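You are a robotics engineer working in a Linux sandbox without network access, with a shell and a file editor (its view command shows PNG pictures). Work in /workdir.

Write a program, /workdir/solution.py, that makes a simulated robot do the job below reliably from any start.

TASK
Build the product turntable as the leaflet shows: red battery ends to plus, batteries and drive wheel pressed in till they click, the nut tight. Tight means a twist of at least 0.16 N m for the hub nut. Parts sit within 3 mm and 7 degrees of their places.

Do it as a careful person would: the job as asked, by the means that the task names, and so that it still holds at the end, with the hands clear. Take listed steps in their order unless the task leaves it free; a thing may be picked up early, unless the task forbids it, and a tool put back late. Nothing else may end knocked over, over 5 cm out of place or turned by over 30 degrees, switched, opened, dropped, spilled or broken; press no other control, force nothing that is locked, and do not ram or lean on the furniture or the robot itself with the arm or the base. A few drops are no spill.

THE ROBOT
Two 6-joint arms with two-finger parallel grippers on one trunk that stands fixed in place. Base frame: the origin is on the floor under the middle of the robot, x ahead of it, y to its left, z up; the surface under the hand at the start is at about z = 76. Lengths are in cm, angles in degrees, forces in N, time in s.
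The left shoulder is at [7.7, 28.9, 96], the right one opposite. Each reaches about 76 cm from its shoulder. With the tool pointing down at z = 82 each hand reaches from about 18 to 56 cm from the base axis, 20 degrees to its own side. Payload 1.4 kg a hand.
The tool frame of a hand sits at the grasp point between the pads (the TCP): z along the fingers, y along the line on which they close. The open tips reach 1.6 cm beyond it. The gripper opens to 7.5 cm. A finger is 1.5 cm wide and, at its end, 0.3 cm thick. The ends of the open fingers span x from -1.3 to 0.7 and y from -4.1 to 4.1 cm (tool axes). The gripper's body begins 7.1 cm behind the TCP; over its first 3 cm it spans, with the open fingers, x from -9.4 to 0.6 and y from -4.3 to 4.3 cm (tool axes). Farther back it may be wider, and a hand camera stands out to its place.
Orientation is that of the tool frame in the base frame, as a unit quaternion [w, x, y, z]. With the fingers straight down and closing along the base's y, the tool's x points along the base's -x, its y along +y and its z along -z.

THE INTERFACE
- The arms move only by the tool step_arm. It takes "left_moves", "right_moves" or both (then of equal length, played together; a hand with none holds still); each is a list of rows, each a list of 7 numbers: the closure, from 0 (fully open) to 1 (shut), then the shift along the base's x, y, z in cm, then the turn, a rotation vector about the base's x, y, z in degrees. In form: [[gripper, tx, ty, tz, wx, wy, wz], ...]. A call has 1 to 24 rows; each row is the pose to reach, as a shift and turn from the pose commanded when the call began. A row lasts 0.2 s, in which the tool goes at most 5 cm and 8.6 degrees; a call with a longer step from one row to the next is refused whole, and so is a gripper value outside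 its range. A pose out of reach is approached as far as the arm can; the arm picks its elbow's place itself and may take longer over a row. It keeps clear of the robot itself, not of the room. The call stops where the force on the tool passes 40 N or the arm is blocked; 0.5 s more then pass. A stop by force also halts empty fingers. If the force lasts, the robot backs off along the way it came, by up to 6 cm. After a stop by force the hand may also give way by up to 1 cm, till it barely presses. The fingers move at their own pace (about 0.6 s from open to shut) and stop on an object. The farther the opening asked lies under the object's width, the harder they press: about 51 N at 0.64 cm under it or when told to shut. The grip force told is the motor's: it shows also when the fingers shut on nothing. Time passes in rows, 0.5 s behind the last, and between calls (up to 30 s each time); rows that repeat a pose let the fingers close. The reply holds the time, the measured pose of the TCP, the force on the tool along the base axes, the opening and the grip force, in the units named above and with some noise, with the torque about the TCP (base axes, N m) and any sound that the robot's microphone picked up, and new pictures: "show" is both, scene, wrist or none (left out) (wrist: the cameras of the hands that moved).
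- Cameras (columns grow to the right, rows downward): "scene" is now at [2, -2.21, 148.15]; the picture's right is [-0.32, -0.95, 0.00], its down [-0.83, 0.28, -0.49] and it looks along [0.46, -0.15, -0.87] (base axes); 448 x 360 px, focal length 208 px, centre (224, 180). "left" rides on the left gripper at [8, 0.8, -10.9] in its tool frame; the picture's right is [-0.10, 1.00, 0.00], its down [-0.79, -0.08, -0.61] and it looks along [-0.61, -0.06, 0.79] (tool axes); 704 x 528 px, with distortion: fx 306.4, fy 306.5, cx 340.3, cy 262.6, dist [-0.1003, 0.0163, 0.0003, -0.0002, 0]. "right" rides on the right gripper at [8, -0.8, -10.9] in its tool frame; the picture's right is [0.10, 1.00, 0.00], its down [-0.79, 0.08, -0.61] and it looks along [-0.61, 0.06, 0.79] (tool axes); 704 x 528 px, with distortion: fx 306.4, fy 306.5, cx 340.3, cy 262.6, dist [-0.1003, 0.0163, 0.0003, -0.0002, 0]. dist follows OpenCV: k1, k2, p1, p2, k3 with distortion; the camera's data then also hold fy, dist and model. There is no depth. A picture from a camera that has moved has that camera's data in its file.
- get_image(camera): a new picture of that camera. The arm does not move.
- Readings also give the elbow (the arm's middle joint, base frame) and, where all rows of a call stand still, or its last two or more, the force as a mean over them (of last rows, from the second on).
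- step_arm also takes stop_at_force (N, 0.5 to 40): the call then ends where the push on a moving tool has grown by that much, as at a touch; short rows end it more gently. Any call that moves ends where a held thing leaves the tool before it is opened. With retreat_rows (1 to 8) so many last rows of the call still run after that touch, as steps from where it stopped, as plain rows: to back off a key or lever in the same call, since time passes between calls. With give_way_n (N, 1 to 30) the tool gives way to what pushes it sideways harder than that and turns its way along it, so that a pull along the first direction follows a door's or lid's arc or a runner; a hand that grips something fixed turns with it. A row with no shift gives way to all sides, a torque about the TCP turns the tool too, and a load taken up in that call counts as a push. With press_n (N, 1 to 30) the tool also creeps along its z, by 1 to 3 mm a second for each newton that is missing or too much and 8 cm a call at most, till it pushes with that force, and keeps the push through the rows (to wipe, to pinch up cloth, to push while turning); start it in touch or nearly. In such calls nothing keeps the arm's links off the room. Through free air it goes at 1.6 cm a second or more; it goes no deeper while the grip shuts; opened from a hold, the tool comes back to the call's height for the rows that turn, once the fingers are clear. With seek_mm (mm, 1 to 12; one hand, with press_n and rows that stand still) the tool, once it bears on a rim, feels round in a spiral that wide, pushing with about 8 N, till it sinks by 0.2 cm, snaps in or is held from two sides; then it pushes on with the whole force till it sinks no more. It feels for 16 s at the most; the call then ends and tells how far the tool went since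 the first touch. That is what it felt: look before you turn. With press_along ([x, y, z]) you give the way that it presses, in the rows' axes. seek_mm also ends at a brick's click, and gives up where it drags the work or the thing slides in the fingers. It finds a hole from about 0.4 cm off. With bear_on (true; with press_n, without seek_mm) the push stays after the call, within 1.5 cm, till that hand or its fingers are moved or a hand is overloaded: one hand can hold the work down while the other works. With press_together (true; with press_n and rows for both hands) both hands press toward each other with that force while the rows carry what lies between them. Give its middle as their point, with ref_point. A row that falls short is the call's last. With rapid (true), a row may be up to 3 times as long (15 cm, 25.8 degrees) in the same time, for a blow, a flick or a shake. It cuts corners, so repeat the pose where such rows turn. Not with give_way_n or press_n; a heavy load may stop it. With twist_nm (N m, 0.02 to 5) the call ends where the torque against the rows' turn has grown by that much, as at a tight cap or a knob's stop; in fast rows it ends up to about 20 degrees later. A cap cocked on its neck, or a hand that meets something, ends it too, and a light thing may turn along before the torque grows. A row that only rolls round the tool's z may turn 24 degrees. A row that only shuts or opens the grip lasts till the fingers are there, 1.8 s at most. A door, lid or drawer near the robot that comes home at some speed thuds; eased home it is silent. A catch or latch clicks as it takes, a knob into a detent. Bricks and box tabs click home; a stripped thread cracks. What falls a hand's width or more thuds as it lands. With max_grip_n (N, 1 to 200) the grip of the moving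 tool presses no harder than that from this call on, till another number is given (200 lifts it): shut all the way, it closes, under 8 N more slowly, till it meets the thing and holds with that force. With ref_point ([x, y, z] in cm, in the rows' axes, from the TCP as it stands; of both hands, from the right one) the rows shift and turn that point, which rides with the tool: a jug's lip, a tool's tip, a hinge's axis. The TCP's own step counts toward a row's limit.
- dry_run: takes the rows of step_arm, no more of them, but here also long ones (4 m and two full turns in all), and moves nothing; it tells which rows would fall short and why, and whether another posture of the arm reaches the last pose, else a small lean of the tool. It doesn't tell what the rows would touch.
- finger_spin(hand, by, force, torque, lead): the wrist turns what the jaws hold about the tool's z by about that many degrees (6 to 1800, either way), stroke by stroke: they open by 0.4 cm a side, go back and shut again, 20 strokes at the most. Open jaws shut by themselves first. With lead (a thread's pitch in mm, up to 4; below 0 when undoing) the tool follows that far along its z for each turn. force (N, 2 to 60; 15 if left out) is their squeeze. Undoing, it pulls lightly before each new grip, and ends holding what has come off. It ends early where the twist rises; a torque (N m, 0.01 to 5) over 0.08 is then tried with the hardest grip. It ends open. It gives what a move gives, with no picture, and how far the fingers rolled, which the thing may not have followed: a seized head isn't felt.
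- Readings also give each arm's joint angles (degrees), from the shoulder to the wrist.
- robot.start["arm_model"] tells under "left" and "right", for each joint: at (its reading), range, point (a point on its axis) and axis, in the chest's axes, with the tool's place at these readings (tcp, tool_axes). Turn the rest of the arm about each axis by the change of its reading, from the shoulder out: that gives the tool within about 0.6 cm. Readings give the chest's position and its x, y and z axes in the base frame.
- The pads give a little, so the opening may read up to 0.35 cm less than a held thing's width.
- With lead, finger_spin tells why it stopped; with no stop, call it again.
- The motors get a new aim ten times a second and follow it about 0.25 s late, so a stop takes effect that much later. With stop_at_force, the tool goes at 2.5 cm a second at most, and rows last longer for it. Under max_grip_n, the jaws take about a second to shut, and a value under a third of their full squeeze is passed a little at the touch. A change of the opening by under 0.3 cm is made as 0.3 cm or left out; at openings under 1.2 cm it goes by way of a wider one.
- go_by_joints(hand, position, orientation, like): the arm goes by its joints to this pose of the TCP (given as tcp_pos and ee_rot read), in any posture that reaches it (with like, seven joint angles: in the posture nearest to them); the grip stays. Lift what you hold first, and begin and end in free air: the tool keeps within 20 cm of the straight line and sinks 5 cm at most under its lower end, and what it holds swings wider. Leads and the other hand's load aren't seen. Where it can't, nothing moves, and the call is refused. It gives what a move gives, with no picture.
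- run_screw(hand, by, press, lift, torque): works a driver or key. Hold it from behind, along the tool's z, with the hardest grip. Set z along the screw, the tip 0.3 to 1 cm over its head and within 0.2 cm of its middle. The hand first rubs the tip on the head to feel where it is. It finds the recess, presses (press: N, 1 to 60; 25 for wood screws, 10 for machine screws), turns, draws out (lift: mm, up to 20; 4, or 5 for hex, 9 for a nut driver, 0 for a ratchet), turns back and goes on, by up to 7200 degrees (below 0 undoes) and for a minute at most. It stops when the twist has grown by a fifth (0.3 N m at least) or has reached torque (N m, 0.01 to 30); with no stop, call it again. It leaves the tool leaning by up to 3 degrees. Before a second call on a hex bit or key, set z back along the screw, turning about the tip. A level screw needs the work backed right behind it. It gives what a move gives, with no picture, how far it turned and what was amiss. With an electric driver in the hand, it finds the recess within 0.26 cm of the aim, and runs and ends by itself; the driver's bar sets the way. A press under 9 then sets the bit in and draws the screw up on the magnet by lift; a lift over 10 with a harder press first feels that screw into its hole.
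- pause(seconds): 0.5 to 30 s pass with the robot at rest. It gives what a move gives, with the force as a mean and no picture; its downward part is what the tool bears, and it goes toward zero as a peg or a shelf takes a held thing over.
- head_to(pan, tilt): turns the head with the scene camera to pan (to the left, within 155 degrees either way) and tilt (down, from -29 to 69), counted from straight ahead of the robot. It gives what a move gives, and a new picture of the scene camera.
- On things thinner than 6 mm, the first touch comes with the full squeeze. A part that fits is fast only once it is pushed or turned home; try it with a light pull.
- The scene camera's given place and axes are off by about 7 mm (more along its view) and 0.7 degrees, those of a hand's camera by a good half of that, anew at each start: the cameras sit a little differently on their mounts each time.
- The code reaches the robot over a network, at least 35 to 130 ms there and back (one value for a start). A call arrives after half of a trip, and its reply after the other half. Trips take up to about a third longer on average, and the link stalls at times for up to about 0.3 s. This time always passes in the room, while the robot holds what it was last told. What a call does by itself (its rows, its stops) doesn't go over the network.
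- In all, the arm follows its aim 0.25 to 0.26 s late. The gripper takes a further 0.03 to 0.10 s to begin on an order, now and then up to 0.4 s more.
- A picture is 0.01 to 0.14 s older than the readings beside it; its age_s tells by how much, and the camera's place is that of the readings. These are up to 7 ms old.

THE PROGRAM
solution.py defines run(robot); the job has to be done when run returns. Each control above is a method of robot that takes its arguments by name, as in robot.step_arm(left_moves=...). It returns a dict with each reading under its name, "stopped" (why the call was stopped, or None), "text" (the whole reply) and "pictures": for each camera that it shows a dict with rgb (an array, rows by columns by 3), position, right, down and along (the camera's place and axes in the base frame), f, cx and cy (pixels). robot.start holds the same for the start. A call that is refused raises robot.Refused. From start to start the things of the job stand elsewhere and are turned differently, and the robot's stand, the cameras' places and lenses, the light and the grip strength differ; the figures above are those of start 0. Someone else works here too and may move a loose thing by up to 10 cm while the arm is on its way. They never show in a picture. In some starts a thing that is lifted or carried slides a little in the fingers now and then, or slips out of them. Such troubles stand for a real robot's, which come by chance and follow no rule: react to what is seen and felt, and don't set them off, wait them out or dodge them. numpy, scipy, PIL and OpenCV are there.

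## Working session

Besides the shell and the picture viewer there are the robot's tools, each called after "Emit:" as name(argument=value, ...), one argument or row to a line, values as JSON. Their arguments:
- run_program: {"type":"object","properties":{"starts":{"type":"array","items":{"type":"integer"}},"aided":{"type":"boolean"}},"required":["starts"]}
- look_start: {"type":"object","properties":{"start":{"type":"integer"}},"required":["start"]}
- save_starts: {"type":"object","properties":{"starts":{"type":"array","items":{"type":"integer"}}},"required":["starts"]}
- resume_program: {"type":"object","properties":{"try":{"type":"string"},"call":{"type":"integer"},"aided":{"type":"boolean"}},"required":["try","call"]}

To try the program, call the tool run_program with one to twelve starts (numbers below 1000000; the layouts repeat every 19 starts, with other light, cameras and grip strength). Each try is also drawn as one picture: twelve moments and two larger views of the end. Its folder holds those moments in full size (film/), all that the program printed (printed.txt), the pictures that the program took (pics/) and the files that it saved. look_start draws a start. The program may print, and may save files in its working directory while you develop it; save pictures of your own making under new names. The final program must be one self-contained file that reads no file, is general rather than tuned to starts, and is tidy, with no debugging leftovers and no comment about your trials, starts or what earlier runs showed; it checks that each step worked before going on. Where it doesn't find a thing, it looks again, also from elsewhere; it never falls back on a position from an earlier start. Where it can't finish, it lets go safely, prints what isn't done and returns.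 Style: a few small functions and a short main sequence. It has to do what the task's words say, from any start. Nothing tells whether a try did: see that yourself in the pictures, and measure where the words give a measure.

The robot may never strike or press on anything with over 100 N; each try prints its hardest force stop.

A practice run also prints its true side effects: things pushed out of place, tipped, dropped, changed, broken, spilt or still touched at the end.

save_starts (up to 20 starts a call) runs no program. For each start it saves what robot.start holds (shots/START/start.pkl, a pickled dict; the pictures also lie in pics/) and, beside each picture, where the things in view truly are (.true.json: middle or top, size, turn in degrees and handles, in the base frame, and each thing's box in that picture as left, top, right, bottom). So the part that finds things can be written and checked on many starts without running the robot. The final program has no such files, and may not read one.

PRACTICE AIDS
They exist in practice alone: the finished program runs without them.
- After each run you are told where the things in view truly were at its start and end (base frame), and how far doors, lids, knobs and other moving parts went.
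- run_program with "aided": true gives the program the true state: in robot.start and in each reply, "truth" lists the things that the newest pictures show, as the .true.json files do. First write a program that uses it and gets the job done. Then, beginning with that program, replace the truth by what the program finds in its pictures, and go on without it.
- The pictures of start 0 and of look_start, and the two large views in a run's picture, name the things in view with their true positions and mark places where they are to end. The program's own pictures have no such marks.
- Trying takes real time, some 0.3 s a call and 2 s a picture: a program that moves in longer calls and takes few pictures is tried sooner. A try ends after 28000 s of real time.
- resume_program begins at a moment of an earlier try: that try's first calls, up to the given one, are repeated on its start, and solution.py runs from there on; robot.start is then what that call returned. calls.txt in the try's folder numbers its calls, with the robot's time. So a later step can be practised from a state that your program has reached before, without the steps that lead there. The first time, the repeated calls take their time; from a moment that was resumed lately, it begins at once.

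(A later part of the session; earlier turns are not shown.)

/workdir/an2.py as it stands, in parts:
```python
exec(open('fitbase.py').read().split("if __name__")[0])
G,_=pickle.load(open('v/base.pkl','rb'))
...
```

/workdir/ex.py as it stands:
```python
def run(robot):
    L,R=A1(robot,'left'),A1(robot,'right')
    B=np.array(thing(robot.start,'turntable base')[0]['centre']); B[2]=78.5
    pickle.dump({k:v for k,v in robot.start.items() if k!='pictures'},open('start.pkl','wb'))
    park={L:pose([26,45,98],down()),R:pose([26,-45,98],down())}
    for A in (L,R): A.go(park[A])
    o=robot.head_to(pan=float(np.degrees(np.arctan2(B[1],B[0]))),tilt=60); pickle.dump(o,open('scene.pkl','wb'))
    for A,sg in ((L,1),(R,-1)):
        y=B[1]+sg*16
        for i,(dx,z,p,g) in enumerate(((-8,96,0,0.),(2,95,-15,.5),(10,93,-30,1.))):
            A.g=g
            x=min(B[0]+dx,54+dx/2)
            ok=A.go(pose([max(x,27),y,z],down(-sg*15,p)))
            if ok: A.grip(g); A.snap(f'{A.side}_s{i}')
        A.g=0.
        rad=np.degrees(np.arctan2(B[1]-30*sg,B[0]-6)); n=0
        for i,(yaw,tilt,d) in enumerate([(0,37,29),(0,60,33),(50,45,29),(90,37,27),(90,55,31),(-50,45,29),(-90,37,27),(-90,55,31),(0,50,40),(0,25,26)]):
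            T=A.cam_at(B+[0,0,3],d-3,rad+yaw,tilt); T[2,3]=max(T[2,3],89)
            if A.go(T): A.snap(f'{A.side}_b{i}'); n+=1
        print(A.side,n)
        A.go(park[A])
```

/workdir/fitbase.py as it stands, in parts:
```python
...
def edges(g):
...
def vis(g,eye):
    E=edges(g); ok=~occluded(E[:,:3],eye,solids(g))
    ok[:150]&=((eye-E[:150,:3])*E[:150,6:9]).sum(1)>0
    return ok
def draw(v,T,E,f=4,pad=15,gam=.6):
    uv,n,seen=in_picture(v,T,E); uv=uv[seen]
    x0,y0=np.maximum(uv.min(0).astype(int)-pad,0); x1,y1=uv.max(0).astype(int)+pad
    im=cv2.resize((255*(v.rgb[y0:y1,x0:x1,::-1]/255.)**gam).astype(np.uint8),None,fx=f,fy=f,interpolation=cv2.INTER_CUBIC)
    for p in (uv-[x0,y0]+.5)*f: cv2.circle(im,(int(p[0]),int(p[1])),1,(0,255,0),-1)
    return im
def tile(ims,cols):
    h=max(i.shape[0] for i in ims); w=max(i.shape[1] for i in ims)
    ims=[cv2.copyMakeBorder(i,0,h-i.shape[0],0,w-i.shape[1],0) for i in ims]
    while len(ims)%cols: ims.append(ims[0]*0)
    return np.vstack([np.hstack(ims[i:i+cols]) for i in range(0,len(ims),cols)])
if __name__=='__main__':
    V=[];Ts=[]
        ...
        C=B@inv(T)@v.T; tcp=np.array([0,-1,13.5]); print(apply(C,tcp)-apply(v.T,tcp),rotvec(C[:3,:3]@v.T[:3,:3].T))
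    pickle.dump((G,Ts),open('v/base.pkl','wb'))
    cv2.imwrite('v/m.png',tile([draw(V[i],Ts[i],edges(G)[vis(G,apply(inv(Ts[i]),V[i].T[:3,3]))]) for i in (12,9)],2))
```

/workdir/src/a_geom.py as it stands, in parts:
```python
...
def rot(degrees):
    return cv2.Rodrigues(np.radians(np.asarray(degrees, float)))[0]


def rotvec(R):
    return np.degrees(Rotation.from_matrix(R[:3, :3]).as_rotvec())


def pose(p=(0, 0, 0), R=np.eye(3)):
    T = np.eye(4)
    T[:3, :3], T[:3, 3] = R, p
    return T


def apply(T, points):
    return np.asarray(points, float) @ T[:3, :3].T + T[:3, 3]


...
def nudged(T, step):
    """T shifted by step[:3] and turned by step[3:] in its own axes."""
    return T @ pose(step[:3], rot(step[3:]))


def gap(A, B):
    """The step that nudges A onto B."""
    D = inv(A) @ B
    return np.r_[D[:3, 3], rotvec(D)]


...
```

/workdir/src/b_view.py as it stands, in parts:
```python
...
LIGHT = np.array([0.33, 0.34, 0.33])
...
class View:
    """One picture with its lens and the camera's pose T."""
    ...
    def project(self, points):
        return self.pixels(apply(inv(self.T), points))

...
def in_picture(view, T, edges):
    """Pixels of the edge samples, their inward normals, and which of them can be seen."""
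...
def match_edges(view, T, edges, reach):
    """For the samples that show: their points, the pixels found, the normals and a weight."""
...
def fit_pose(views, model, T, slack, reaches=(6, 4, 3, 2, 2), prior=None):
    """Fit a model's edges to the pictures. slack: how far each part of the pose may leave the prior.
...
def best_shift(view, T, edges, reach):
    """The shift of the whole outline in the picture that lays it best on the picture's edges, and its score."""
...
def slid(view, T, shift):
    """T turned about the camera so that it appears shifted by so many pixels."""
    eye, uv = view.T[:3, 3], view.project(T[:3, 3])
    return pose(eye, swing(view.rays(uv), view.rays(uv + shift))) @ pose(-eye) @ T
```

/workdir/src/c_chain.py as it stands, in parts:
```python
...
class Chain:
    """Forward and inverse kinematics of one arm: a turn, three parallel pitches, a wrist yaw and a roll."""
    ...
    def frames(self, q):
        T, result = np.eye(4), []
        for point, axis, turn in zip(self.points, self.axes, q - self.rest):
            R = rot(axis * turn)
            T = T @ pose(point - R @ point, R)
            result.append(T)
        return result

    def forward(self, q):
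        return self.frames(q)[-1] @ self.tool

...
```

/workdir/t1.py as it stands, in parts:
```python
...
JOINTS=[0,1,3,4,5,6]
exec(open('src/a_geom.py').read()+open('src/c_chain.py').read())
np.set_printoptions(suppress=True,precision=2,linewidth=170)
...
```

View /workdir/v/m.png

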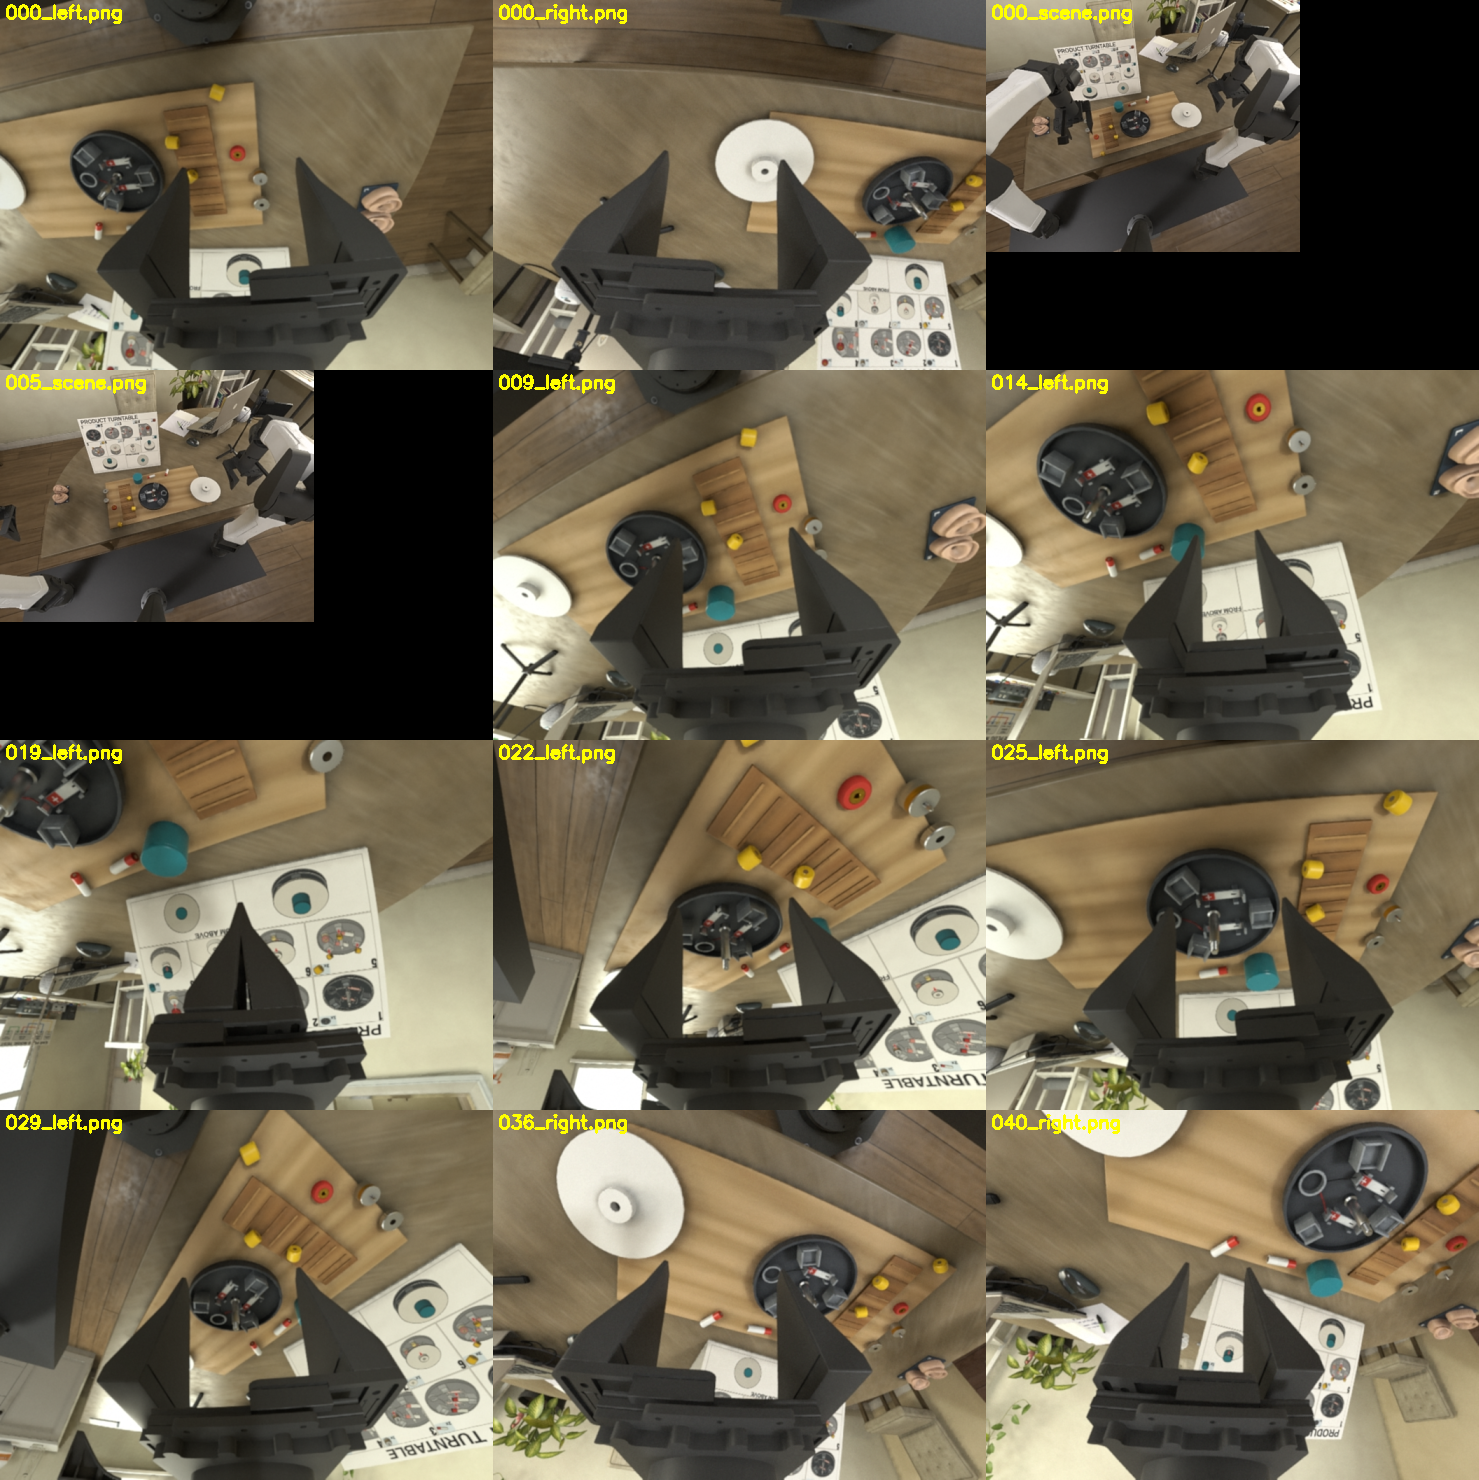

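```bash
cd /workdir && cat > an3.py <<'EOF'
exec(open('fitbase.py').read().split("if __name__")[0])
JOINTS=[0,1,3,4,5,6]
exec(open('src/c_chain.py').read())
G,_=pickle.load(open('v/base.pkl','rb'))
E0=edges(G)
mod=lambda eye: E0[vis(G,eye)]
def hide(v,side,w):
    # rough gripper mask from a solid model
    sg=1 if side=='left' else -1
    Tt=v.T@inv(CAM[side])
    for s in (1,-1):
        P=[]
        for h,x0,x1,t in ((-.4,-.9,.9,.4),(2,-2.5,.9,.9),(4,-4,.9,1.5),(7,-9,.9,2.6)):
            for x in (x0,x1):
                for y in (w/2-.15,w/2+t): P.append([x,s*y,1.6-h])
        v.hide(apply(Tt,P),6)
    v.hide(apply(Tt,[[x,y,z] for x in (-9.4,1) for y in (-5.5,5.5) for z in (-5.5,-9)]),6)
def camT(sg):
    r=np.array([[-.1*sg,1,0],[-.79,-.08*sg,-.61],[-.61,-.06*sg,.79]]).T
    return pose([8,.8*sg,-10.9],Rotation.from_matrix(r).as_matrix())
CAM={'left':camT(1),'right':camT(-1)}
if __name__=='__main__':
  out={}
  for s in (16,0,1,3,10,12):
    st=pickle.load(open(f'runs/008_start{s}/start.pkl','rb'))
    tb=[t for t in st['truth'] if t['name']=='turntable base'][0]
    B=pose([*tb['centre'][:2],76.8],rot(Z*tb['yaw'])); print(s,tb['centre'],tb['yaw'])
    for side in ('left','right'):
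        L=[]
        for f in sorted(glob.glob(f'runs/008_start{s}/{side}_*.pkl')):
            d=pickle.load(open(f,'rb')); v=View(d['pic']); hide(v,side,d['w'])
            best=(0,None)
            for dy in (0,-4,4):
                B1=nudged(B,[0,0,0,0,0,dy])
                sh,sc=best_shift(v,B1,mod(apply(inv(B),v.T[:3,3])),44)
                if sc>best[0]: best=(sc,slid(v,B1,sh))
            if best[1] is None: continue
            T,q=fit_pose([v],mod,best[1],[2,2,2,6,6,6],reaches=(6,6,4,3,2,2))
            n=in_picture(v,T,mod(apply(inv(T),v.T[:3,3])))[2].sum()
            C=B@inv(T)@v.T; Tt=C@inv(v.T)@d['T']
            print('  ',f[-12:-4],round(q,2),n,np.r_[Tt[:3,3]-d['T'][:3,3],rotvec(Tt[:3,:3]@d['T'][:3,:3].T)],d['q'].round())
            if q>.7 and n>200: L.append(dict(q=d['q'],T=d['T'],cam=v.T,rel=inv(v.T)@T,name=f))
        out[s,side]=(B,L)
  pickle.dump(out,open('v/cal.pkl','wb'))
EOF
python an3.py
```

```text
16 [34.5, 2.7, 80.7] -91.0
   /left_b0 0.91 576 [ 0.31 -0.25  0.15  0.11 -0.61 -0.89] [42. 20. 96. 64. 90. -1.]
   /left_b1 0.84 534 [-0.04 -0.21  0.37  0.58 -0.81 -1.14] [ 42. -13. 136.  35.  90.  -2.]
   /left_b2 0.87 522 [ 0.29  0.05  0.13  0.37 -0.55 -1.02] [ 51.  17. 102.  56.  96.  57.]
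   /left_b3 0.9 564 [ 0.12  0.2   0.07  0.5  -0.63 -1.38] [47. 27. 90. 62. 90. 92.]
   /left_b4 0.81 531 [ 0.21  0.14  0.08  0.45 -0.11 -0.97] [ 62.  33.  80.  72. 106. 109.]
   /left_b5 0.89 540 [-0.16 -0.41  0.24  0.12 -0.37 -1.32] [ 35.  21.  98.  58.  84. -58.]
   /left_b6 0.9 586 [-0.25 -0.26  0.15 -0.14  0.05 -0.99] [ 41.  30.  85.  64.  90. -92.]
   /left_b7 0.86 524 [-0.15 -0.34  0.33 -0.19 -0.58 -1.3 ] [  26.   36.   74.   74.   74. -108.]
   /left_b8 0.84 649 [-0.01 -0.3   0.29  0.28 -0.79 -0.98] [ 40. -14. 120.  62.  89.  -4.]
   /left_b9 0.95 621 [ 0.42 -0.3  -0.02 -0.47 -0.55 -0.92] [43. 40. 71. 80. 90. -1.]
   /left_s0 0.89 384 [ 0.17 -0.14  0.42  0.2  -0.61 -0.93] [ 26.   2. 107.  71.  90.  11.]
   /left_s1 0.89 710 [ 0.06 -0.18  0.45  0.28 -0.5  -1.3 ] [ 21.   7. 103.  55.  91.   6.]
   /left_s2 0.87 252 [ 0.05 -0.15  0.52  0.65 -0.38 -1.32] [ 17.  11. 105.  34.  91.   2.]
   right_b0 0.89 531 [ 0.06 -1.98  0.23 -4.24  3.81 -3.86] [48. 30. 82. 68. 90. -0.]
   right_b1 0.74 492 [-0.18 -1.98 -0.71 -3.44  5.5  -3.54] [ 47.  -3. 128.  34.  90.  -1.]
   right_b2 0.84 518 [-0.46 -2.07 -0.16 -3.54  4.88 -3.44] [ 41.  28.  86.  61.  84. -58.]
   right_b3 0.83 529 [-0.05 -2.76 -0.31 -3.56  4.38 -3.82] [ 46.  39.  70.  70.  90. -92.]
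   right_b4 0.77 537 [-0.63 -2.23 -0.31 -3.53  5.65 -3.48] [  33.   47.   56.   80.   74. -106.]
   right_b5 0.9 492 [ 0.65 -2.11 -0.22 -5.    3.59 -3.86] [56. 26. 90. 60. 96. 56.]
   right_b6 0.94 621 [ 0.81 -2.01 -0.35 -4.94  3.7  -3.36] [52. 36. 76. 68. 90. 92.]
   right_b7 0.85 583 [ 1.42 -2.49 -0.26 -4.62  2.02 -3.51] [ 65.  42.  65.  78. 106. 107.]
   right_b8 0.75 595 [-0.16 -1.92 -0.22 -3.92  5.09 -3.57] [ 46.  -5. 113.  61.  90.  -2.]
   right_s0 0.79 334 [ 0.01 -1.42  0.22 -3.32  4.91 -3.61] [ 35.   8. 100.  72.  90.  20.]
   right_s1 0.86 711 [-0.31 -1.02 -0.42 -1.79  5.79 -3.49] [29. 12. 98. 56. 93. 14.]
   right_s2 0.9 307 [-0.31 -0.74 -1.12 -0.51  6.26 -3.21] [ 24.  16. 100.  35.  94.   8.]
0 [41.5, -11.7, 80.7] -91.0
   /left_b1 0.78 509 [ 0.2   1.39 -0.75  3.64  2.17 -1.02] [ 48.  21. 101.  37.  90.  -0.]
   /left_b2 0.79 493 [ 0.2   1.39 -0.73  3.49  2.5  -1.23] [55. 60. 32. 84. 95. 55.]
   /left_b8 0.77 614 [-0.15  1.1  -0.5   3.54  1.93 -1.14] [48. 20. 85. 64. 90. -2.]
   /left_s0 0.86 288 [ 0.14  0.83  0.09  2.69  2.94 -1.33] [40. 32. 67. 80. 90. 25.]
   /left_s1 0.85 706 [-0.16  0.69 -0.44  2.49  3.31 -1.58] [35. 37. 60. 69. 94. 19.]
   /left_s2 0.67 317 [-0.14  0.52 -0.88  2.54  3.24 -1.57] [31. 39. 64. 48. 97. 14.]
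   right_b0 0.85 575 [ 0.1   0.93  0.07  0.4  -2.64 -1.33] [26. 23. 92. 65. 89. -2.]
   right_b1 0.77 530 [-0.05  0.9   0.59  0.62 -2.32 -1.43] [ 25. -11. 135.  34.  89.  -2.]
   right_b2 0.87 566 [-0.46  0.68  0.28 -0.4  -2.55 -1.18] [ 18.  21.  97.  58.  84. -59.]
   right_b3 0.9 565 [-0.56  0.23  0.28 -0.39 -2.7  -1.51] [ 24.  31.  83.  65.  90. -92.]
   right_b4 0.87 511 [-0.5   0.16  0.23 -1.44 -2.67 -0.84] [  10.   38.   71.   75.   74. -108.]
   right_b5 0.83 490 [ 0.49  0.86  0.14  0.77 -3.21 -1.15] [ 35.  19. 100.  58.  96.  57.]
   right_b6 0.91 563 [ 0.62  0.52  0.19  0.36 -3.52 -1.07] [31. 28. 88. 63. 90. 93.]
   right_b7 0.83 533 [ 0.71  0.71  0.18  1.3  -3.62 -1.05] [ 45.  34.  78.  73. 106. 109.]
   right_b8 0.77 631 [-0.07  1.09  0.42  0.15 -2.63 -1.32] [ 24. -13. 119.  62.  90.  -3.]
   right_b9 0.91 575 [ 0.2   0.93 -0.27  0.23 -3.17 -1.24] [26. 43. 67. 83. 90. -1.]
   right_s0 0.9 420 [ 0.13  0.59  0.12 -0.26 -2.62 -1.3 ] [ 6. 10. 98. 72. 90. -9.]
   right_s1 0.93 703 [ 0.04  0.64  0.42 -0.09 -2.47 -1.31] [  4.  19.  89.  58.  88. -11.]
   right_s2 0.49 256 [ 1.1   0.7  -0.61  1.32  1.93 -1.42] [  2.  24.  88.  39.  84. -12.]
1 [30.7, -9.4, 80.7] 77.0
   /left_b0 0.92 562 [ 0.18  0.25 -0.19 -0.1  -1.73 -0.39] [57. 37. 70. 72. 91. -0.]
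   /left_b1 0.84 524 [-0.01  0.38 -0.04  0.1  -1.59 -0.59] [ 56.   4. 121.  33.  89.  -1.]
   /left_b2 0.83 508 [-0.43  0.16 -0.31 -0.12 -1.55 -0.44] [64. 33. 79. 64. 96. 56.]
   /left_b3 0.87 515 [-0.76 -0.28 -0.35  0.04 -1.79 -0.71] [61. 44. 61. 73. 90. 92.]
   /left_b5 0.85 518 [ 0.39 -0.06 -0.07  0.25 -1.81 -0.63] [ 51.  37.  74.  66.  84. -57.]
   /left_b6 0.91 526 [ 0.53 -0.35 -0.05 -0.25 -1.72 -0.25] [ 55.  48.  54.  76.  90. -92.]
   /left_b8 0.82 617 [ 0.02  0.37  0.06  0.05 -1.71 -0.58] [ 55.   1. 106.  61.  90.  -3.]
   /left_s0 0.93 464 [-0.14  0.26  0.05  0.02 -1.36 -0.52] [44. 17. 90. 74. 90. 29.]
   /left_s1 0.91 680 [-0.38  0.12  0.04  0.08 -1.31 -0.72] [42. 15. 94. 58. 96. 26.]
   /left_s2 0.91 280 [-0.46  0.13  0.09  0.07 -1.51 -0.54] [ 36.  16.  99.  37. 100.  19.]
   right_b0 0.94 544 [ 0.1  -0.7   0.19 -1.85  1.41 -0.59] [ 38.   6. 115.  60.  90.  -2.]
   right_b2 0.92 533 [-0.07 -0.69  0.06 -1.53  1.83 -0.32] [ 29.   5. 117.  55.  84. -61.]
   right_b3 0.89 487 [ 0.15 -0.9  -0.01 -1.51  1.55 -0.68] [ 36.  14. 108.  57.  90. -93.]
   right_b4 0.87 504 [ 0.14 -0.52  0.17 -0.89  1.73 -0.46] [  19.   21.   97.   67.   74. -112.]
   right_b5 0.87 500 [ 0.19 -0.82 -0.14 -2.77  1.35 -0.58] [ 50.   3. 119.  55.  96.  59.]
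   right_b6 0.93 558 [ 0.24 -0.59 -0.13 -2.56  1.55 -0.43] [ 44.  12. 111.  57.  90.  94.]
   right_b7 0.89 519 [ 0.63 -0.8  -0.26 -2.71  1.02 -0.75] [ 62.  18. 102.  66. 106. 113.]
   right_b8 0.84 617 [-0.26 -0.52 -0.12 -2.02  1.35 -0.36] [ 34. -32. 130.  69.  89.  -5.]
   right_b9 0.92 546 [ 0.26 -0.61  0.32 -1.88  1.16 -0.67] [39. 24. 96. 71. 90. -1.]
   right_s0 0.94 448 [-0.16 -0.13  0.28 -0.53  2.1  -0.55] [ 12.  -2. 111.  71.  90.  -3.]
   right_s1 0.93 687 [-0.39 -0.05  0.04 -0.54  2.17 -0.32] [ 10.  -4. 114.  55.  89.  -4.]
   right_s2 0.74 309 [-0.42 -0.01 -0.2  -0.42  2.26 -0.38] [  7.   1. 117.  33.  86.  -7.]
3 [41.8, -16.1, 80.7] -169.0
   /left_b1 0.83 432 [ 1.22  1.79 -0.74  6.72  0.12 -0.28] [51. 29. 89. 40. 90. -1.]
   /left_b8 0.83 538 [ 1.05  1.57 -0.41  6.53 -0.11 -1.04] [50. 28. 74. 66. 90. -2.]
   /left_s1 0.9 695 [ 0.37  1.72 -0.52  6.21  1.4  -0.82] [38. 48. 42. 76. 95. 22.]
   /left_s2 0.27 277 [ 2.59 -0.88  0.67 11.48  5.54 -6.15] [35. 49. 49. 55. 99. 18.]
   right_b0 0.95 596 [-0.31  0.42  0.66  1.07 -3.17 -0.54] [20. 20. 97. 63. 90. -2.]
   right_b1 0.83 567 [-0.62  0.39  1.11  1.12 -3.09 -0.12] [ 19. -15. 137.  35.  89.  -2.]
   right_b2 0.89 568 [-0.41  0.06  0.88  0.58 -3.46 -0.28] [ 12.  17. 102.  57.  84. -59.]
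   right_b3 0.94 522 [-0.34 -0.06  0.97  0.98 -3.46 -0.68] [ 18.  28.  89.  63.  90. -92.]
   right_b4 0.84 493 [-0.14 -0.4   0.9   0.03 -3.88 -0.45] [   3.   34.   78.   73.   74. -108.]
   right_b5 0.88 538 [-0.25  0.69  0.84  1.67 -2.97 -0.48] [ 29.  16. 104.  57.  96.  57.]
   right_b6 0.91 514 [-0.03  0.6   0.97  1.4  -3.26 -0.28] [24. 25. 93. 62. 90. 92.]
   right_b7 0.84 515 [-0.14  1.05  0.78  2.45 -2.91 -0.52] [ 40.  30.  84.  71. 106. 109.]
   right_b8 0.81 662 [-0.53  0.49  0.92  0.84 -3.33 -0.28] [ 18. -17. 122.  63.  90.  -3.]
   right_b9 0.95 622 [-0.14  0.49  0.37  0.97 -3.54 -0.62] [20. 39. 74. 79. 90. -1.]
   right_s0 0.92 367 [-0.33  0.01  0.63  0.31 -3.75 -0.4 ] [ -2.  10.  98.  72.  90. -17.]
   right_s1 0.91 683 [-0.47  0.02  1.03  0.19 -3.28 -0.24] [ -3.  19.  88.  59.  86. -17.]
   right_s2 0.96 249 [-0.72 -0.03  1.29  0.14 -3.08 -0.41] [ -4.  24.  87.  39.  81. -17.]
10 [51.8, 2.8, 80.7] -86.0
   /left_b1 0.72 528 [-0.98 -0.37  1.07 -0.76 -3.19  2.13] [ 29.  18. 104.  36.  89.  -2.]
   /left_b2 0.79 566 [-0.6  -0.89  0.77 -1.03 -3.37  1.46] [36. 52. 46. 77. 96. 55.]
   /left_b5 0.85 567 [-0.62 -0.08  0.79 -0.24 -3.42  1.19] [ 24.  58.  36.  82.  84. -56.]
   /left_b8 0.73 648 [-0.97 -0.67  0.94 -0.14 -3.73  2.14] [28. 16. 89. 63. 89. -3.]
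   /left_s1 0.86 709 [-0.88 -0.11  0.99  0.14 -3.4   1.54] [13. 53. 32. 80. 89. -2.]
   /left_s2 0.88 466 [-1.08 -0.24  1.16  0.03 -3.22  1.51] [12. 46. 56. 50. 89. -3.]
   right_b1 0.79 487 [-0.74  0.2  -0.25  4.18  0.22 -0.98] [34. 25. 95. 39. 90. -1.]
   right_b8 0.84 601 [-0.94  0.5  -0.34  4.14  0.26 -1.7 ] [34. 23. 82. 64. 90. -2.]
   right_s2 0.91 449 [-0.5  -0.01  0.1   4.54 -1.36 -0.17] [18. 50. 46. 54. 91.  2.]
12 [34.4, -8.7, 80.7] -91.0
   /left_b0 0.92 556 [ 0.08  0.75  0.67  1.02 -1.03 -0.94] [52. 41. 64. 75. 90. -1.]
   /left_b1 0.82 530 [-0.35  1.05  0.32  1.4  -1.13 -0.87] [ 52.   7. 117.  34.  90.  -1.]
   /left_b2 0.84 516 [-0.48  0.51  0.38  1.39 -1.39 -0.82] [60. 36. 74. 65. 96. 56.]
   /left_b3 0.89 561 [-0.58 -0.08  0.34  1.82 -1.62 -1.2 ] [56. 49. 53. 77. 90. 92.]
   /left_b5 0.88 548 [ 0.48  0.7   0.57  1.38 -0.11 -1.24] [ 46.  41.  68.  68.  84. -57.]
   /left_b6 0.9 530 [ 0.9   0.34  0.58  1.33  0.18 -0.88] [ 51.  53.  45.  80.  90. -92.]
   /left_b8 0.84 630 [-0.3   0.93  0.56  1.17 -1.09 -0.79] [ 51.   5. 103.  61.  90.  -3.]
   /left_s0 0.93 350 [-0.53  0.57  0.94  1.25 -0.73 -0.99] [43. 16. 91. 74. 90. 28.]
   /left_s1 0.9 705 [-0.93  0.57  0.66  1.39 -0.63 -1.08] [37. 19. 89. 59. 95. 22.]
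   /left_s2 0.38 274 [ 0.54 -0.07 -0.29  1.14  1.09 -2.98] [32. 21. 92. 38. 98. 15.]
   right_b0 0.88 549 [-0.35 -0.24  0.39  1.34  0.5  -0.37] [ 35.  13. 106.  61.  89.  -2.]
   right_b1 0.8 512 [-0.53 -0.34  0.39  1.01  0.81  0.49] [ 34. -22. 142.  38.  89.  -2.]
   right_b2 0.92 544 [-0.28 -0.4   0.38  1.27  0.42  0.06] [ 27.  11. 109.  55.  84. -60.]
   right_b3 0.93 552 [-0.08 -0.53  0.25  1.2   0.76 -0.45] [ 34.  22.  98.  60.  90. -92.]
   right_b4 0.82 521 [ 0.12 -0.35  0.44  1.06 -0.1  -0.1 ] [  18.   28.   88.   69.   74. -110.]
   right_b5 0.83 502 [-0.42 -0.11  0.36  0.9   0.74 -0.2 ] [ 45.  10. 111.  56.  96.  58.]
   right_b6 0.92 566 [-0.22  0.05  0.46  1.    0.34  0.01] [ 40.  19. 102.  59.  90.  93.]
   right_b7 0.85 532 [-0.27  0.02  0.19  0.97  0.89 -0.37] [ 57.  24.  93.  68. 106. 111.]
   right_b8 0.79 632 [-0.54 -0.15  0.48  1.03  0.7   0.27] [ 33. -24. 126.  66.  90.  -4.]
   right_b9 0.91 574 [-0.16 -0.11  0.36  1.29  0.47 -0.78] [36. 32. 86. 75. 90. -1.]
   right_s0 0.89 420 [-0.28 -0.03  0.51  1.67 -0.05 -0.41] [ 14.  -2. 111.  72.  90.  -1.]
   right_s1 0.91 702 [-0.41 -0.04  0.44  1.66 -0.01  0.33] [ 10.   4. 107.  56.  89.  -4.]
   right_s2 0.91 300 [-0.51 -0.    0.44  1.45 -0.05  0.77] [  7.   9. 108.  33.  86.  -7.]
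```

```bash
cd /workdir && cat > an4.py <<'EOF'
exec(open('an3.py').read().split("if __name__=='__main__':")[0])
out=pickle.load(open('v/cal.pkl','rb'))
def lever(C,q):
    F=C.frames(q); T=F[-1]@C.tool
    P=[apply(F[i],C.points[i]) for i in range(6)]; A=[F[i][:3,:3]@C.axes[i] for i in range(6)]
    masses=[((P[1]+P[2])/2,1.0,1),((P[2]+P[3])/2,1.0,2),(apply(T,C.wrist_in_tool),.6,4),(apply(T,[-3,0,-10]),.7,5)]
    return np.array([sum(m*np.cross(p-P[j],-Z)@A[j] for p,m,k in masses if k>=j) for j in range(6)])*.0981
for mode in ('off','off+sag'):
  print(mode)
  for (s,side),(B,L) in out.items():
    if len(L)<6: continue
    st=pickle.load(open(f'runs/008_start{s}/start.pkl','rb')); C=Chain(st,side)
    for d in L: d['tau']=lever(C,d['q']); d['fix']=inv(C.forward(d['q']))@d['T']; d['m']=inv(d['T'])@d['cam']
    def cam(x,d): return nudged(C.forward(d['q']+x[:6]+(x[18:24]*d['tau'] if 'sag' in mode else 0))@d['fix']@d['m'],x[6:12])
    def res(x,pr=True):
        r=[gap(nudged(B,x[12:18]),cam(x,d)@d['rel'])/[.05,.05,.05,.25,.25,.25] for d in L]
        if not pr: return np.array(r)*[.05,.05,.05,.25,.25,.25]
        return np.r_[np.ravel(r),x[:6]/2,x[6:9]/.3,x[9:12]/.4,x[12:18]/[.03,.03,.03,.05,.05,.3],x[18:]/.5]
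    r=least_squares(res,np.zeros(24),loss='soft_l1'); x=r.x
    print(s,side,len(L),'q',x[:6].round(1),'cam',x[6:12].round(1),'sag',x[18:].round(2) if 'sag' in mode else '','rms',np.sqrt((res(x,False)**2).mean(0)))
print(np.array([d['tau'] for d in L]))
print(np.array([gap(np.eye(4),d['fix']) for d in L]))
print(st['arm_model']['right'])
EOF
python an4.py
```

```text
off
16 left 13 q [-0.   0.4  0.3 -0.6 -0.  -1.1] cam [-0.   0.6 -0.2 -0.2 -0.1  0. ] sag  rms [0.06 0.1  0.08 0.22 0.18 0.19]
16 right 12 q [-1.8  0.1  0.9  5.  -0.5  4.2] cam [ 0.4  0.1 -0.   0.  -0.1 -0.1] sag  rms [0.08 0.13 0.07 0.21 0.23 0.17]
0 right 12 q [ 0.7 -0.8  1.3 -3.   1.3  1.4] cam [ 0.3  0.4 -0.1 -0.1  0.6  0.2] sag  rms [0.05 0.05 0.17 0.29 0.19 0.12]
1 left 10 q [ 0.5  1.1 -0.  -1.3  0.8 -0. ] cam [ 0.3  0.1 -0.8  0.  -0.1 -0.2] sag  rms [0.07 0.1  0.08 0.24 0.18 0.19]
1 right 12 q [-1.5  0.6  0.2  2.1 -0.3  0.4] cam [ 0.1  0.2 -0.3  0.1 -0.1 -0.1] sag  rms [0.08 0.13 0.05 0.24 0.23 0.13]
3 right 13 q [ 0.2 -0.9  1.4 -3.8 -0.1  0.5] cam [ 0.2  0.5 -0.8  0.1  0.1  0.1] sag  rms [0.04 0.06 0.14 0.21 0.28 0.14]
10 left 6 q [ 0.9 -0.3  0.5 -2.1  1.3  0.9] cam [-0.1 -0.  -1.4 -1.   0.2  0.1] sag  rms [0.06 0.16 0.25 0.45 0.55 0.35]
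12 left 9 q [ 0.3  0.6  0.2 -0.   1.4 -1.2] cam [ 0.2  0.1 -1.2 -0.5 -0.2 -0.2] sag  rms [0.07 0.15 0.12 0.22 0.19 0.19]
12 right 13 q [-1.   0.2  0.6 -0.6 -1.6  0.2] cam [ 0.1  0.4 -0.8 -0.   0.2  0.1] sag  rms [0.05 0.06 0.07 0.23 0.16 0.15]
off+sag
16 left 13 q [ 0.  -0.4  1.6  0.2  0.  -1. ] cam [-0.   0.3  0.1 -0.2 -0.   0. ] sag [-0.    0.04 -0.4   1.14  0.36  0.  ] rms [0.05 0.1  0.07 0.18 0.17 0.2 ]
16 right 12 q [-2.5  2.5 -2.7  6.1 -0.6  3.9] cam [ 0.3 -0.1  0.2 -0.1 -0.1 -0.1] sag [ 0.   -0.14  0.22  0.66  0.11  0.  ] rms [0.18 0.14 0.06 0.12 0.29 0.17]
0 right 12 q [ 0.9 -3.   2.6 -2.9  1.3  1.4] cam [0.3 0.3 0.  0.1 0.5 0.2] sag [ 0.    0.2  -0.15  0.92  0.16 -0.  ] rms [0.05 0.08 0.05 0.4  0.27 0.13]
1 left 10 q [ 0.7 -1.4  1.7 -1.6  1.1  0.1] cam [ 0.3 -0.2 -0.4  0.3 -0.  -0.1] sag [ 0.    0.12 -0.16  0.69  0.52  0.  ] rms [0.07 0.11 0.06 0.27 0.27 0.23]
1 right 12 q [-1.4  0.4  0.3  2.5 -0.3  0.6] cam [ 0.1 -0.  -0.1 -0.  -0.2 -0.2] sag [ 0.   -0.01 -0.11  0.95 -0.02  0.  ] rms [0.07 0.09 0.05 0.27 0.22 0.13]
3 right 13 q [ 0.2 -2.6  4.4 -3.6 -0.1  0.3] cam [ 0.2  0.4 -0.7  0.1  0.1  0. ] sag [ 0.    0.14 -0.6   1.03  0.26 -0.  ] rms [0.07 0.05 0.05 0.21 0.29 0.14]
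10 left 6 q [ 0.9 -5.7  4.3 -3.3  1.1  0.7] cam [ 0.  -0.3 -0.5 -0.   0.  -0. ] sag [-0.    0.28 -0.21  0.51 -0.04 -0.  ] rms [0.07 0.19 0.07 0.46 0.36 0.36]
12 left 9 q [ 0.3  0.6 -0.3  0.2  1.4 -1.2] cam [ 0.2 -0.  -1.1 -0.5 -0.2 -0.2] sag [0.   0.   0.05 0.31 0.41 0.  ] rms [0.08 0.14 0.11 0.21 0.18 0.19]
12 right 13 q [-0.9 -0.6  2.3 -0.  -1.5  0.2] cam [ 0.1  0.  -0.5 -0.   0.1  0.1] sag [-0.    0.05 -0.45  1.1   0.32 -0.  ] rms [0.03 0.06 0.05 0.24 0.17 0.16]
[[ 0.    5.8   4.21 -0.09  0.   -0.  ]
 [ 0.    1.96  4.71  0.44  0.   -0.  ]
 [ 0.    5.76  4.33  0.06 -0.04  0.  ]
 [ 0.    6.97  4.3   0.02 -0.1   0.  ]
 [ 0.    7.65  4.28 -0.09  0.04  0.  ]
 [ 0.    5.57  4.26  0.02  0.04  0.  ]
 [ 0.    6.61  4.29  0.03  0.1  -0.  ]
 [ 0.    7.22  4.24 -0.09 -0.04 -0.  ]
 [ 0.    1.73  4.65  0.2  -0.    0.  ]
 [ 0.    7.77  3.94 -0.38  0.   -0.  ]
 [ 0.    4.12  4.31 -0.12 -0.   -0.  ]
 [ 0.    5.15  4.66  0.24 -0.    0.  ]
 [ 0.    6.04  4.95  0.61  0.02  0.  ]]
[[ 0.04 -0.01 -0.    0.    0.01  0.07]
 [ 0.05 -0.02  0.    0.07  0.02 -0.05]
 [ 0.03  0.04  0.03 -0.02 -0.03  0.06]
 [ 0.02  0.01 -0.02  0.12 -0.08  0.  ]
 [-0.03 -0.01 -0.03  0.03 -0.04  0.01]
 [ 0.05 -0.05 -0.01  0.08  0.04 -0.04]
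 [-0.01 -0.03 -0.03 -0.02 -0.04 -0.04]
 [ 0.03 -0.04 -0.03 -0.04  0.1   0.  ]
 [ 0.04  0.01 -0.   -0.05 -0.04 -0.05]
 [ 0.   -0.04 -0.   -0.03 -0.08  0.03]
 [ 0.02 -0.04 -0.01 -0.02  0.02 -0.06]
 [-0.01 -0.01 -0.03  0.02 -0.05 -0.05]
 [-0.01 -0.04 -0.03  0.09 -0.13  0.04]]
{'at': [28.49, 11.31, 0.0, 88.85, 77.97, 90.59, 28.46], 'range': [[-148.0, 173.0], [-88.0, 118.0], [0.0, 0.0], [2.0, 175.0], [-88.0, 88.0], [2.0, 178.0], [-118.0, 118.0]], 'point': [[6.0, -30.0, -4.09], [7.76, -29.04, 0.0], [7.76, -29.04, 0.0], [12.31, -26.57, 25.89], [34.43, -14.56, 27.47], [38.12, -12.57, 20.2], [34.77, -14.43, 16.54]], 'axis': [[0.0, 0.0, 1.0], [-0.477, 0.8789, 0.0], [0.0, 0.0, 0.0], [-0.477, 0.8789, 0.0], [-0.477, 0.8789, 0.0], [-0.8784, -0.4768, -0.0326], [0.0336, 0.0064, -0.9994]], 'slides': [False, False, False, False, False, False, False], 'tcp': [30.81, -14.34, 3.3], 'tool_axes': [[-0.9994, -0.0003, -0.0336], [-0.0005, 1.0, 0.0064], [0.0336, 0.0064, -0.9994]]}
```

```bash
cd /workdir
cat > t2.py <<'EOF'
exec(open('an3.py').read().split("if __name__=='__main__':")[0])
ims=[]
for f in ('0/left_b2','0/left_s1','0/left_s2'):
    d=pickle.load(open(f'runs/008_start{f}.pkl','rb')); print(d['w'],{k:v for k,v in d['pic'].items() if k!='rgb'})
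    im=d['pic']['rgb'][190:400,180:500,::-1]
    ims.append(cv2.resize((255*(im/255.)**.5).astype(np.uint8),None,fx=2.5,fy=2.5,interpolation=cv2.INTER_CUBIC))
cv2.imwrite('v/m.png',tile(ims,2))
EOF
python t2.py
```

```text
7.5 {'position': array([ 23.09, -10.37, 100.21]), 'right': array([ 0.09,  1.  , -0.  ]), 'down': array([ 0.7 , -0.06,  0.71]), 'along': array([ 0.7 , -0.07, -0.71]), 'f': 306.4, 'cx': 340.3, 'cy': 262.6, 'fy': 306.5, 'dist': array([-0.1 ,  0.02,  0.  , -0.  ,  0.  ]), 'model': 'radial', 'age_s': 0.02}
3.81 {'position': array([ 32.75,   7.97, 103.92]), 'right': array([0.34, 0.94, 0.01]), 'down': array([ 0.58, -0.22,  0.79]), 'along': array([ 0.74, -0.26, -0.62]), 'f': 306.4, 'cx': 340.3, 'cy': 262.6, 'fy': 306.5, 'dist': array([-0.1 ,  0.02,  0.  , -0.  ,  0.  ]), 'model': 'radial', 'age_s': 0.026}
0.0 {'position': array([39.24,  8.3 , 99.28]), 'right': array([0.34, 0.94, 0.03]), 'down': array([ 0.35, -0.16,  0.93]), 'along': array([ 0.88, -0.3 , -0.38]), 'f': 306.4, 'cx': 340.3, 'cy': 262.6, 'fy': 306.5, 'dist': array([-0.1 ,  0.02,  0.  , -0.  ,  0.  ]), 'model': 'radial', 'age_s': 0.03}
```

View /workdir/v/m.png

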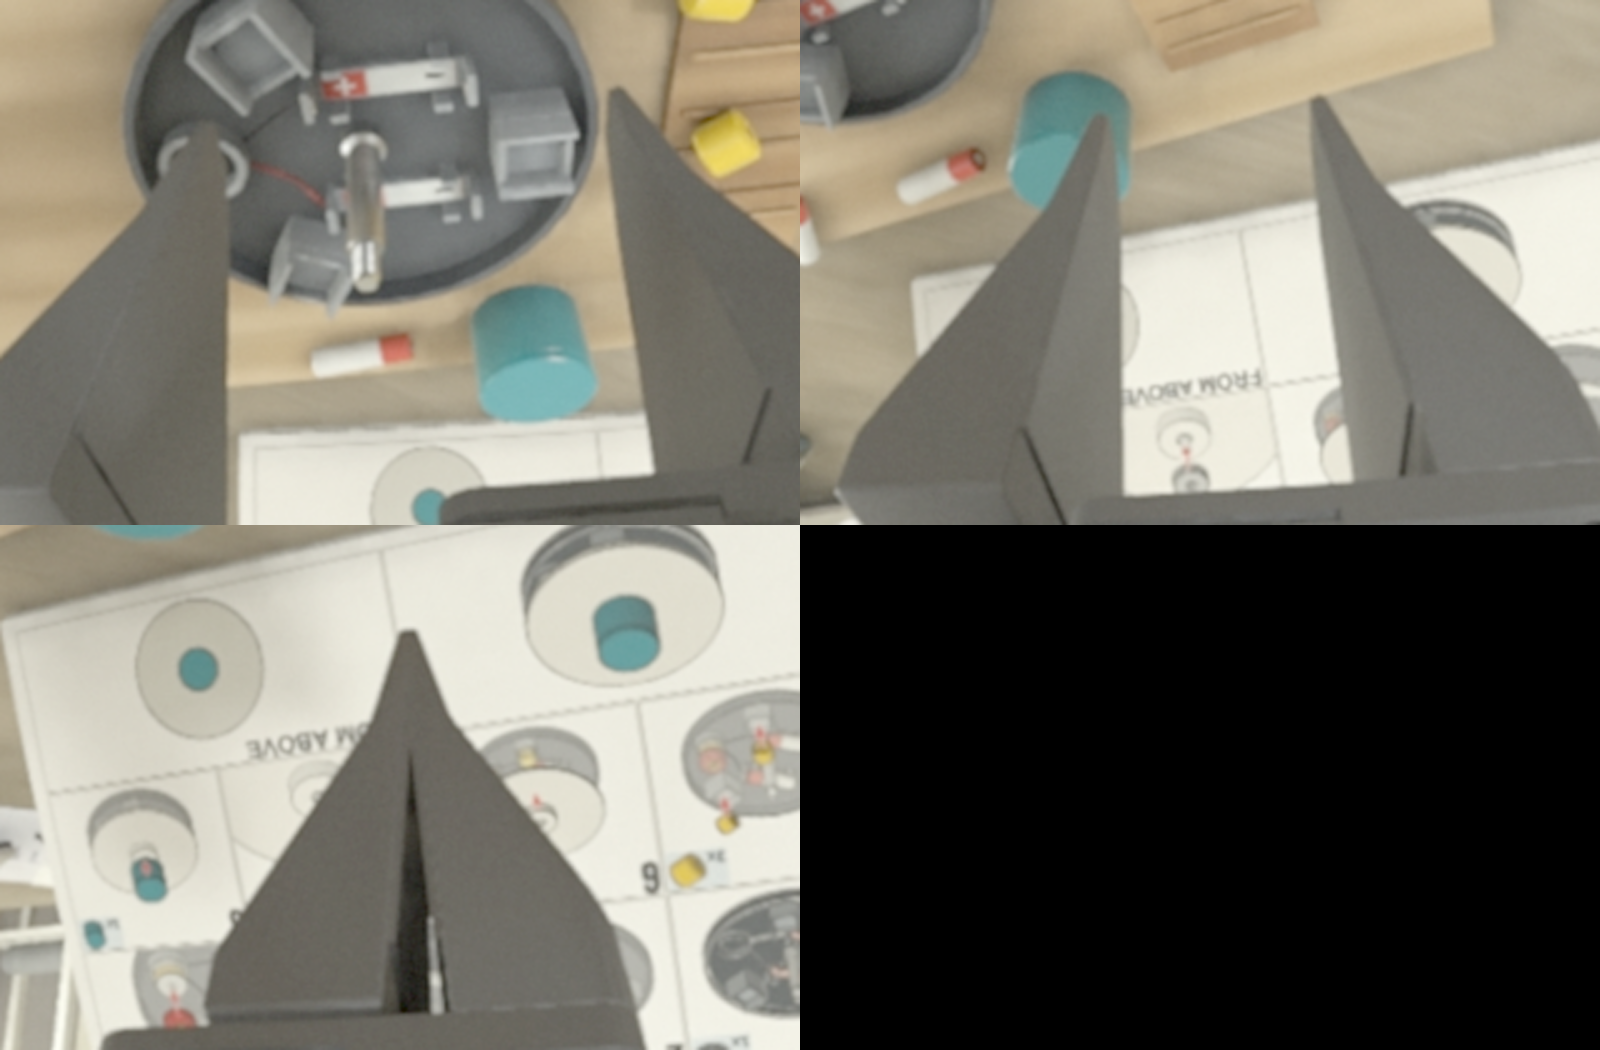

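```bash
cd /workdir && cat > fitfinger.py <<'EOF'
exec(open('an3.py').read().split("if __name__=='__main__':")[0])
ZO=np.array([1.6,.9,0,-.5,-1.2,-2.2,-3.2]); ZI=np.array([1.6,1.,0,-1.2,-2.4])
P0=np.r_[[.65]*7,[.15,.3,.55,.7,1.0,1.35,1.7],[-.3,-.9,-1.9,-2.9,-3.9],[0,0,0,.05,.1]]
def fedges(P,w):
    o=np.c_[P[:7],P[7:14],ZO]; i=np.c_[P[14:19],P[19:24],ZI]; E=[]
    for s in (1,-1):
        f=lambda p: (p+[0,w/2,0])*[1,s,1]
        for a,b in zip(o,o[1:]): E.append(le(f(a),f(b),-s*Y,-LIGHT,4))
        if w>3:
            for a,b in zip(i,i[1:]): E.append(le(f(a),f(b),s*Y,-LIGHT,4))
        E.append(le(f(o[0]*[1,0,1]),f(o[0]),-Z,-LIGHT,3))
    return np.vstack(E)
cams=[]
for s in (16,0,1,3,10,12):
    for side in ('left','right'):
        V=[]
        for f in sorted(glob.glob(f'runs/008_start{s}/{side}_*.pkl'))[-6:]:
            d=pickle.load(open(f,'rb')); v=View(d['pic']); m=inv(d['T'])@v.T; v.T=CAM[side]; v.w=d['w']; V.append(v)
        cams.append([V,np.eye(4),side,s])
print(gap(CAM['right'],m))
for c in cams:
    v=[v for v in c[0] if 3<v.w<5][0]; sh,sc=best_shift(v,np.eye(4),fedges(P0,v.w),30); c[1]=slid(v,np.eye(4),sh); c[1]=pose(c[1][:3,3])
P=P0.copy()
for reach in (8,6,4,3,2,2):
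    M=[[match_edges(v,c[1],fedges(P,v.w),reach)[1:] for v in c[0]] for c in cams]
    def cres(P,T,c,m,cache):
        o=[]
        for v,(uv,n,w) in zip(c[0],m):
            if v.w not in cache: cache[v.w]=fedges(P,v.w)[:,:3]
            o.append(((v.project(apply(T,cache[v.w]))-uv)*n).sum(1)*w)
        return np.concatenate(o)
    def res(x):
        o=[];cache={}
        for k,(c,m) in enumerate(zip(cams,M)):
            T=nudged(c[1],x[24+6*k:][:6]); o.append(cres(x[:24],T,c,m,cache)); o.append(gap(CAM[c[2]],inv(T)@CAM[c[2]])/[.4,.4,.4,.4,.4,.4]*.6)
        return np.r_[np.concatenate(o),(x[:24]-P0)*.3,np.diff(x[:7],2)*10,x[19:21]*20]
    r=least_squares(res,np.r_[P,np.zeros(6*len(cams))],loss='soft_l1',f_scale=.5,max_nfev=5); P=r.x[:24]
    for k,c in enumerate(cams): c[1]=nudged(c[1],r.x[24+6*k:][:6])
    print(reach,np.median(abs(r.fun)),P)
for c in cams: print(c[3],c[2],gap(CAM[c[2]],inv(c[1])@CAM[c[2]]))
pickle.dump((P,{(c[3],c[2]):inv(c[1])@CAM[c[2]] for c in cams}),open('v/finger.pkl','wb'))
c=cams[3]; cv2.imwrite('v/m.png',tile([draw(v,c[1],fedges(P,v.w),3) for v in c[0][-3:]],2))
EOF
time python fitfinger.py
```

```text
[ 0.1  -0.    0.06  0.03 -0.    0.16]Traceback (most recent call last):
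  File "/workdir/fitfinger.py", line 22, in <module>
    v=[v for v in c[0] if 3<v.w<5][0]; sh,sc=best_shift(v,np.eye(4),fedges(P0,v.w),30); c[1]=slid(v,np.eye(4),sh); c[1]=pose(c[1][:3,3])
      ~~~~~~~~~~~~~~~~~~~~~~~~~~~~^^^
IndexError: list index out of range

real	0m1.306s
user	0m0.892s
sys	0m0.553s
```

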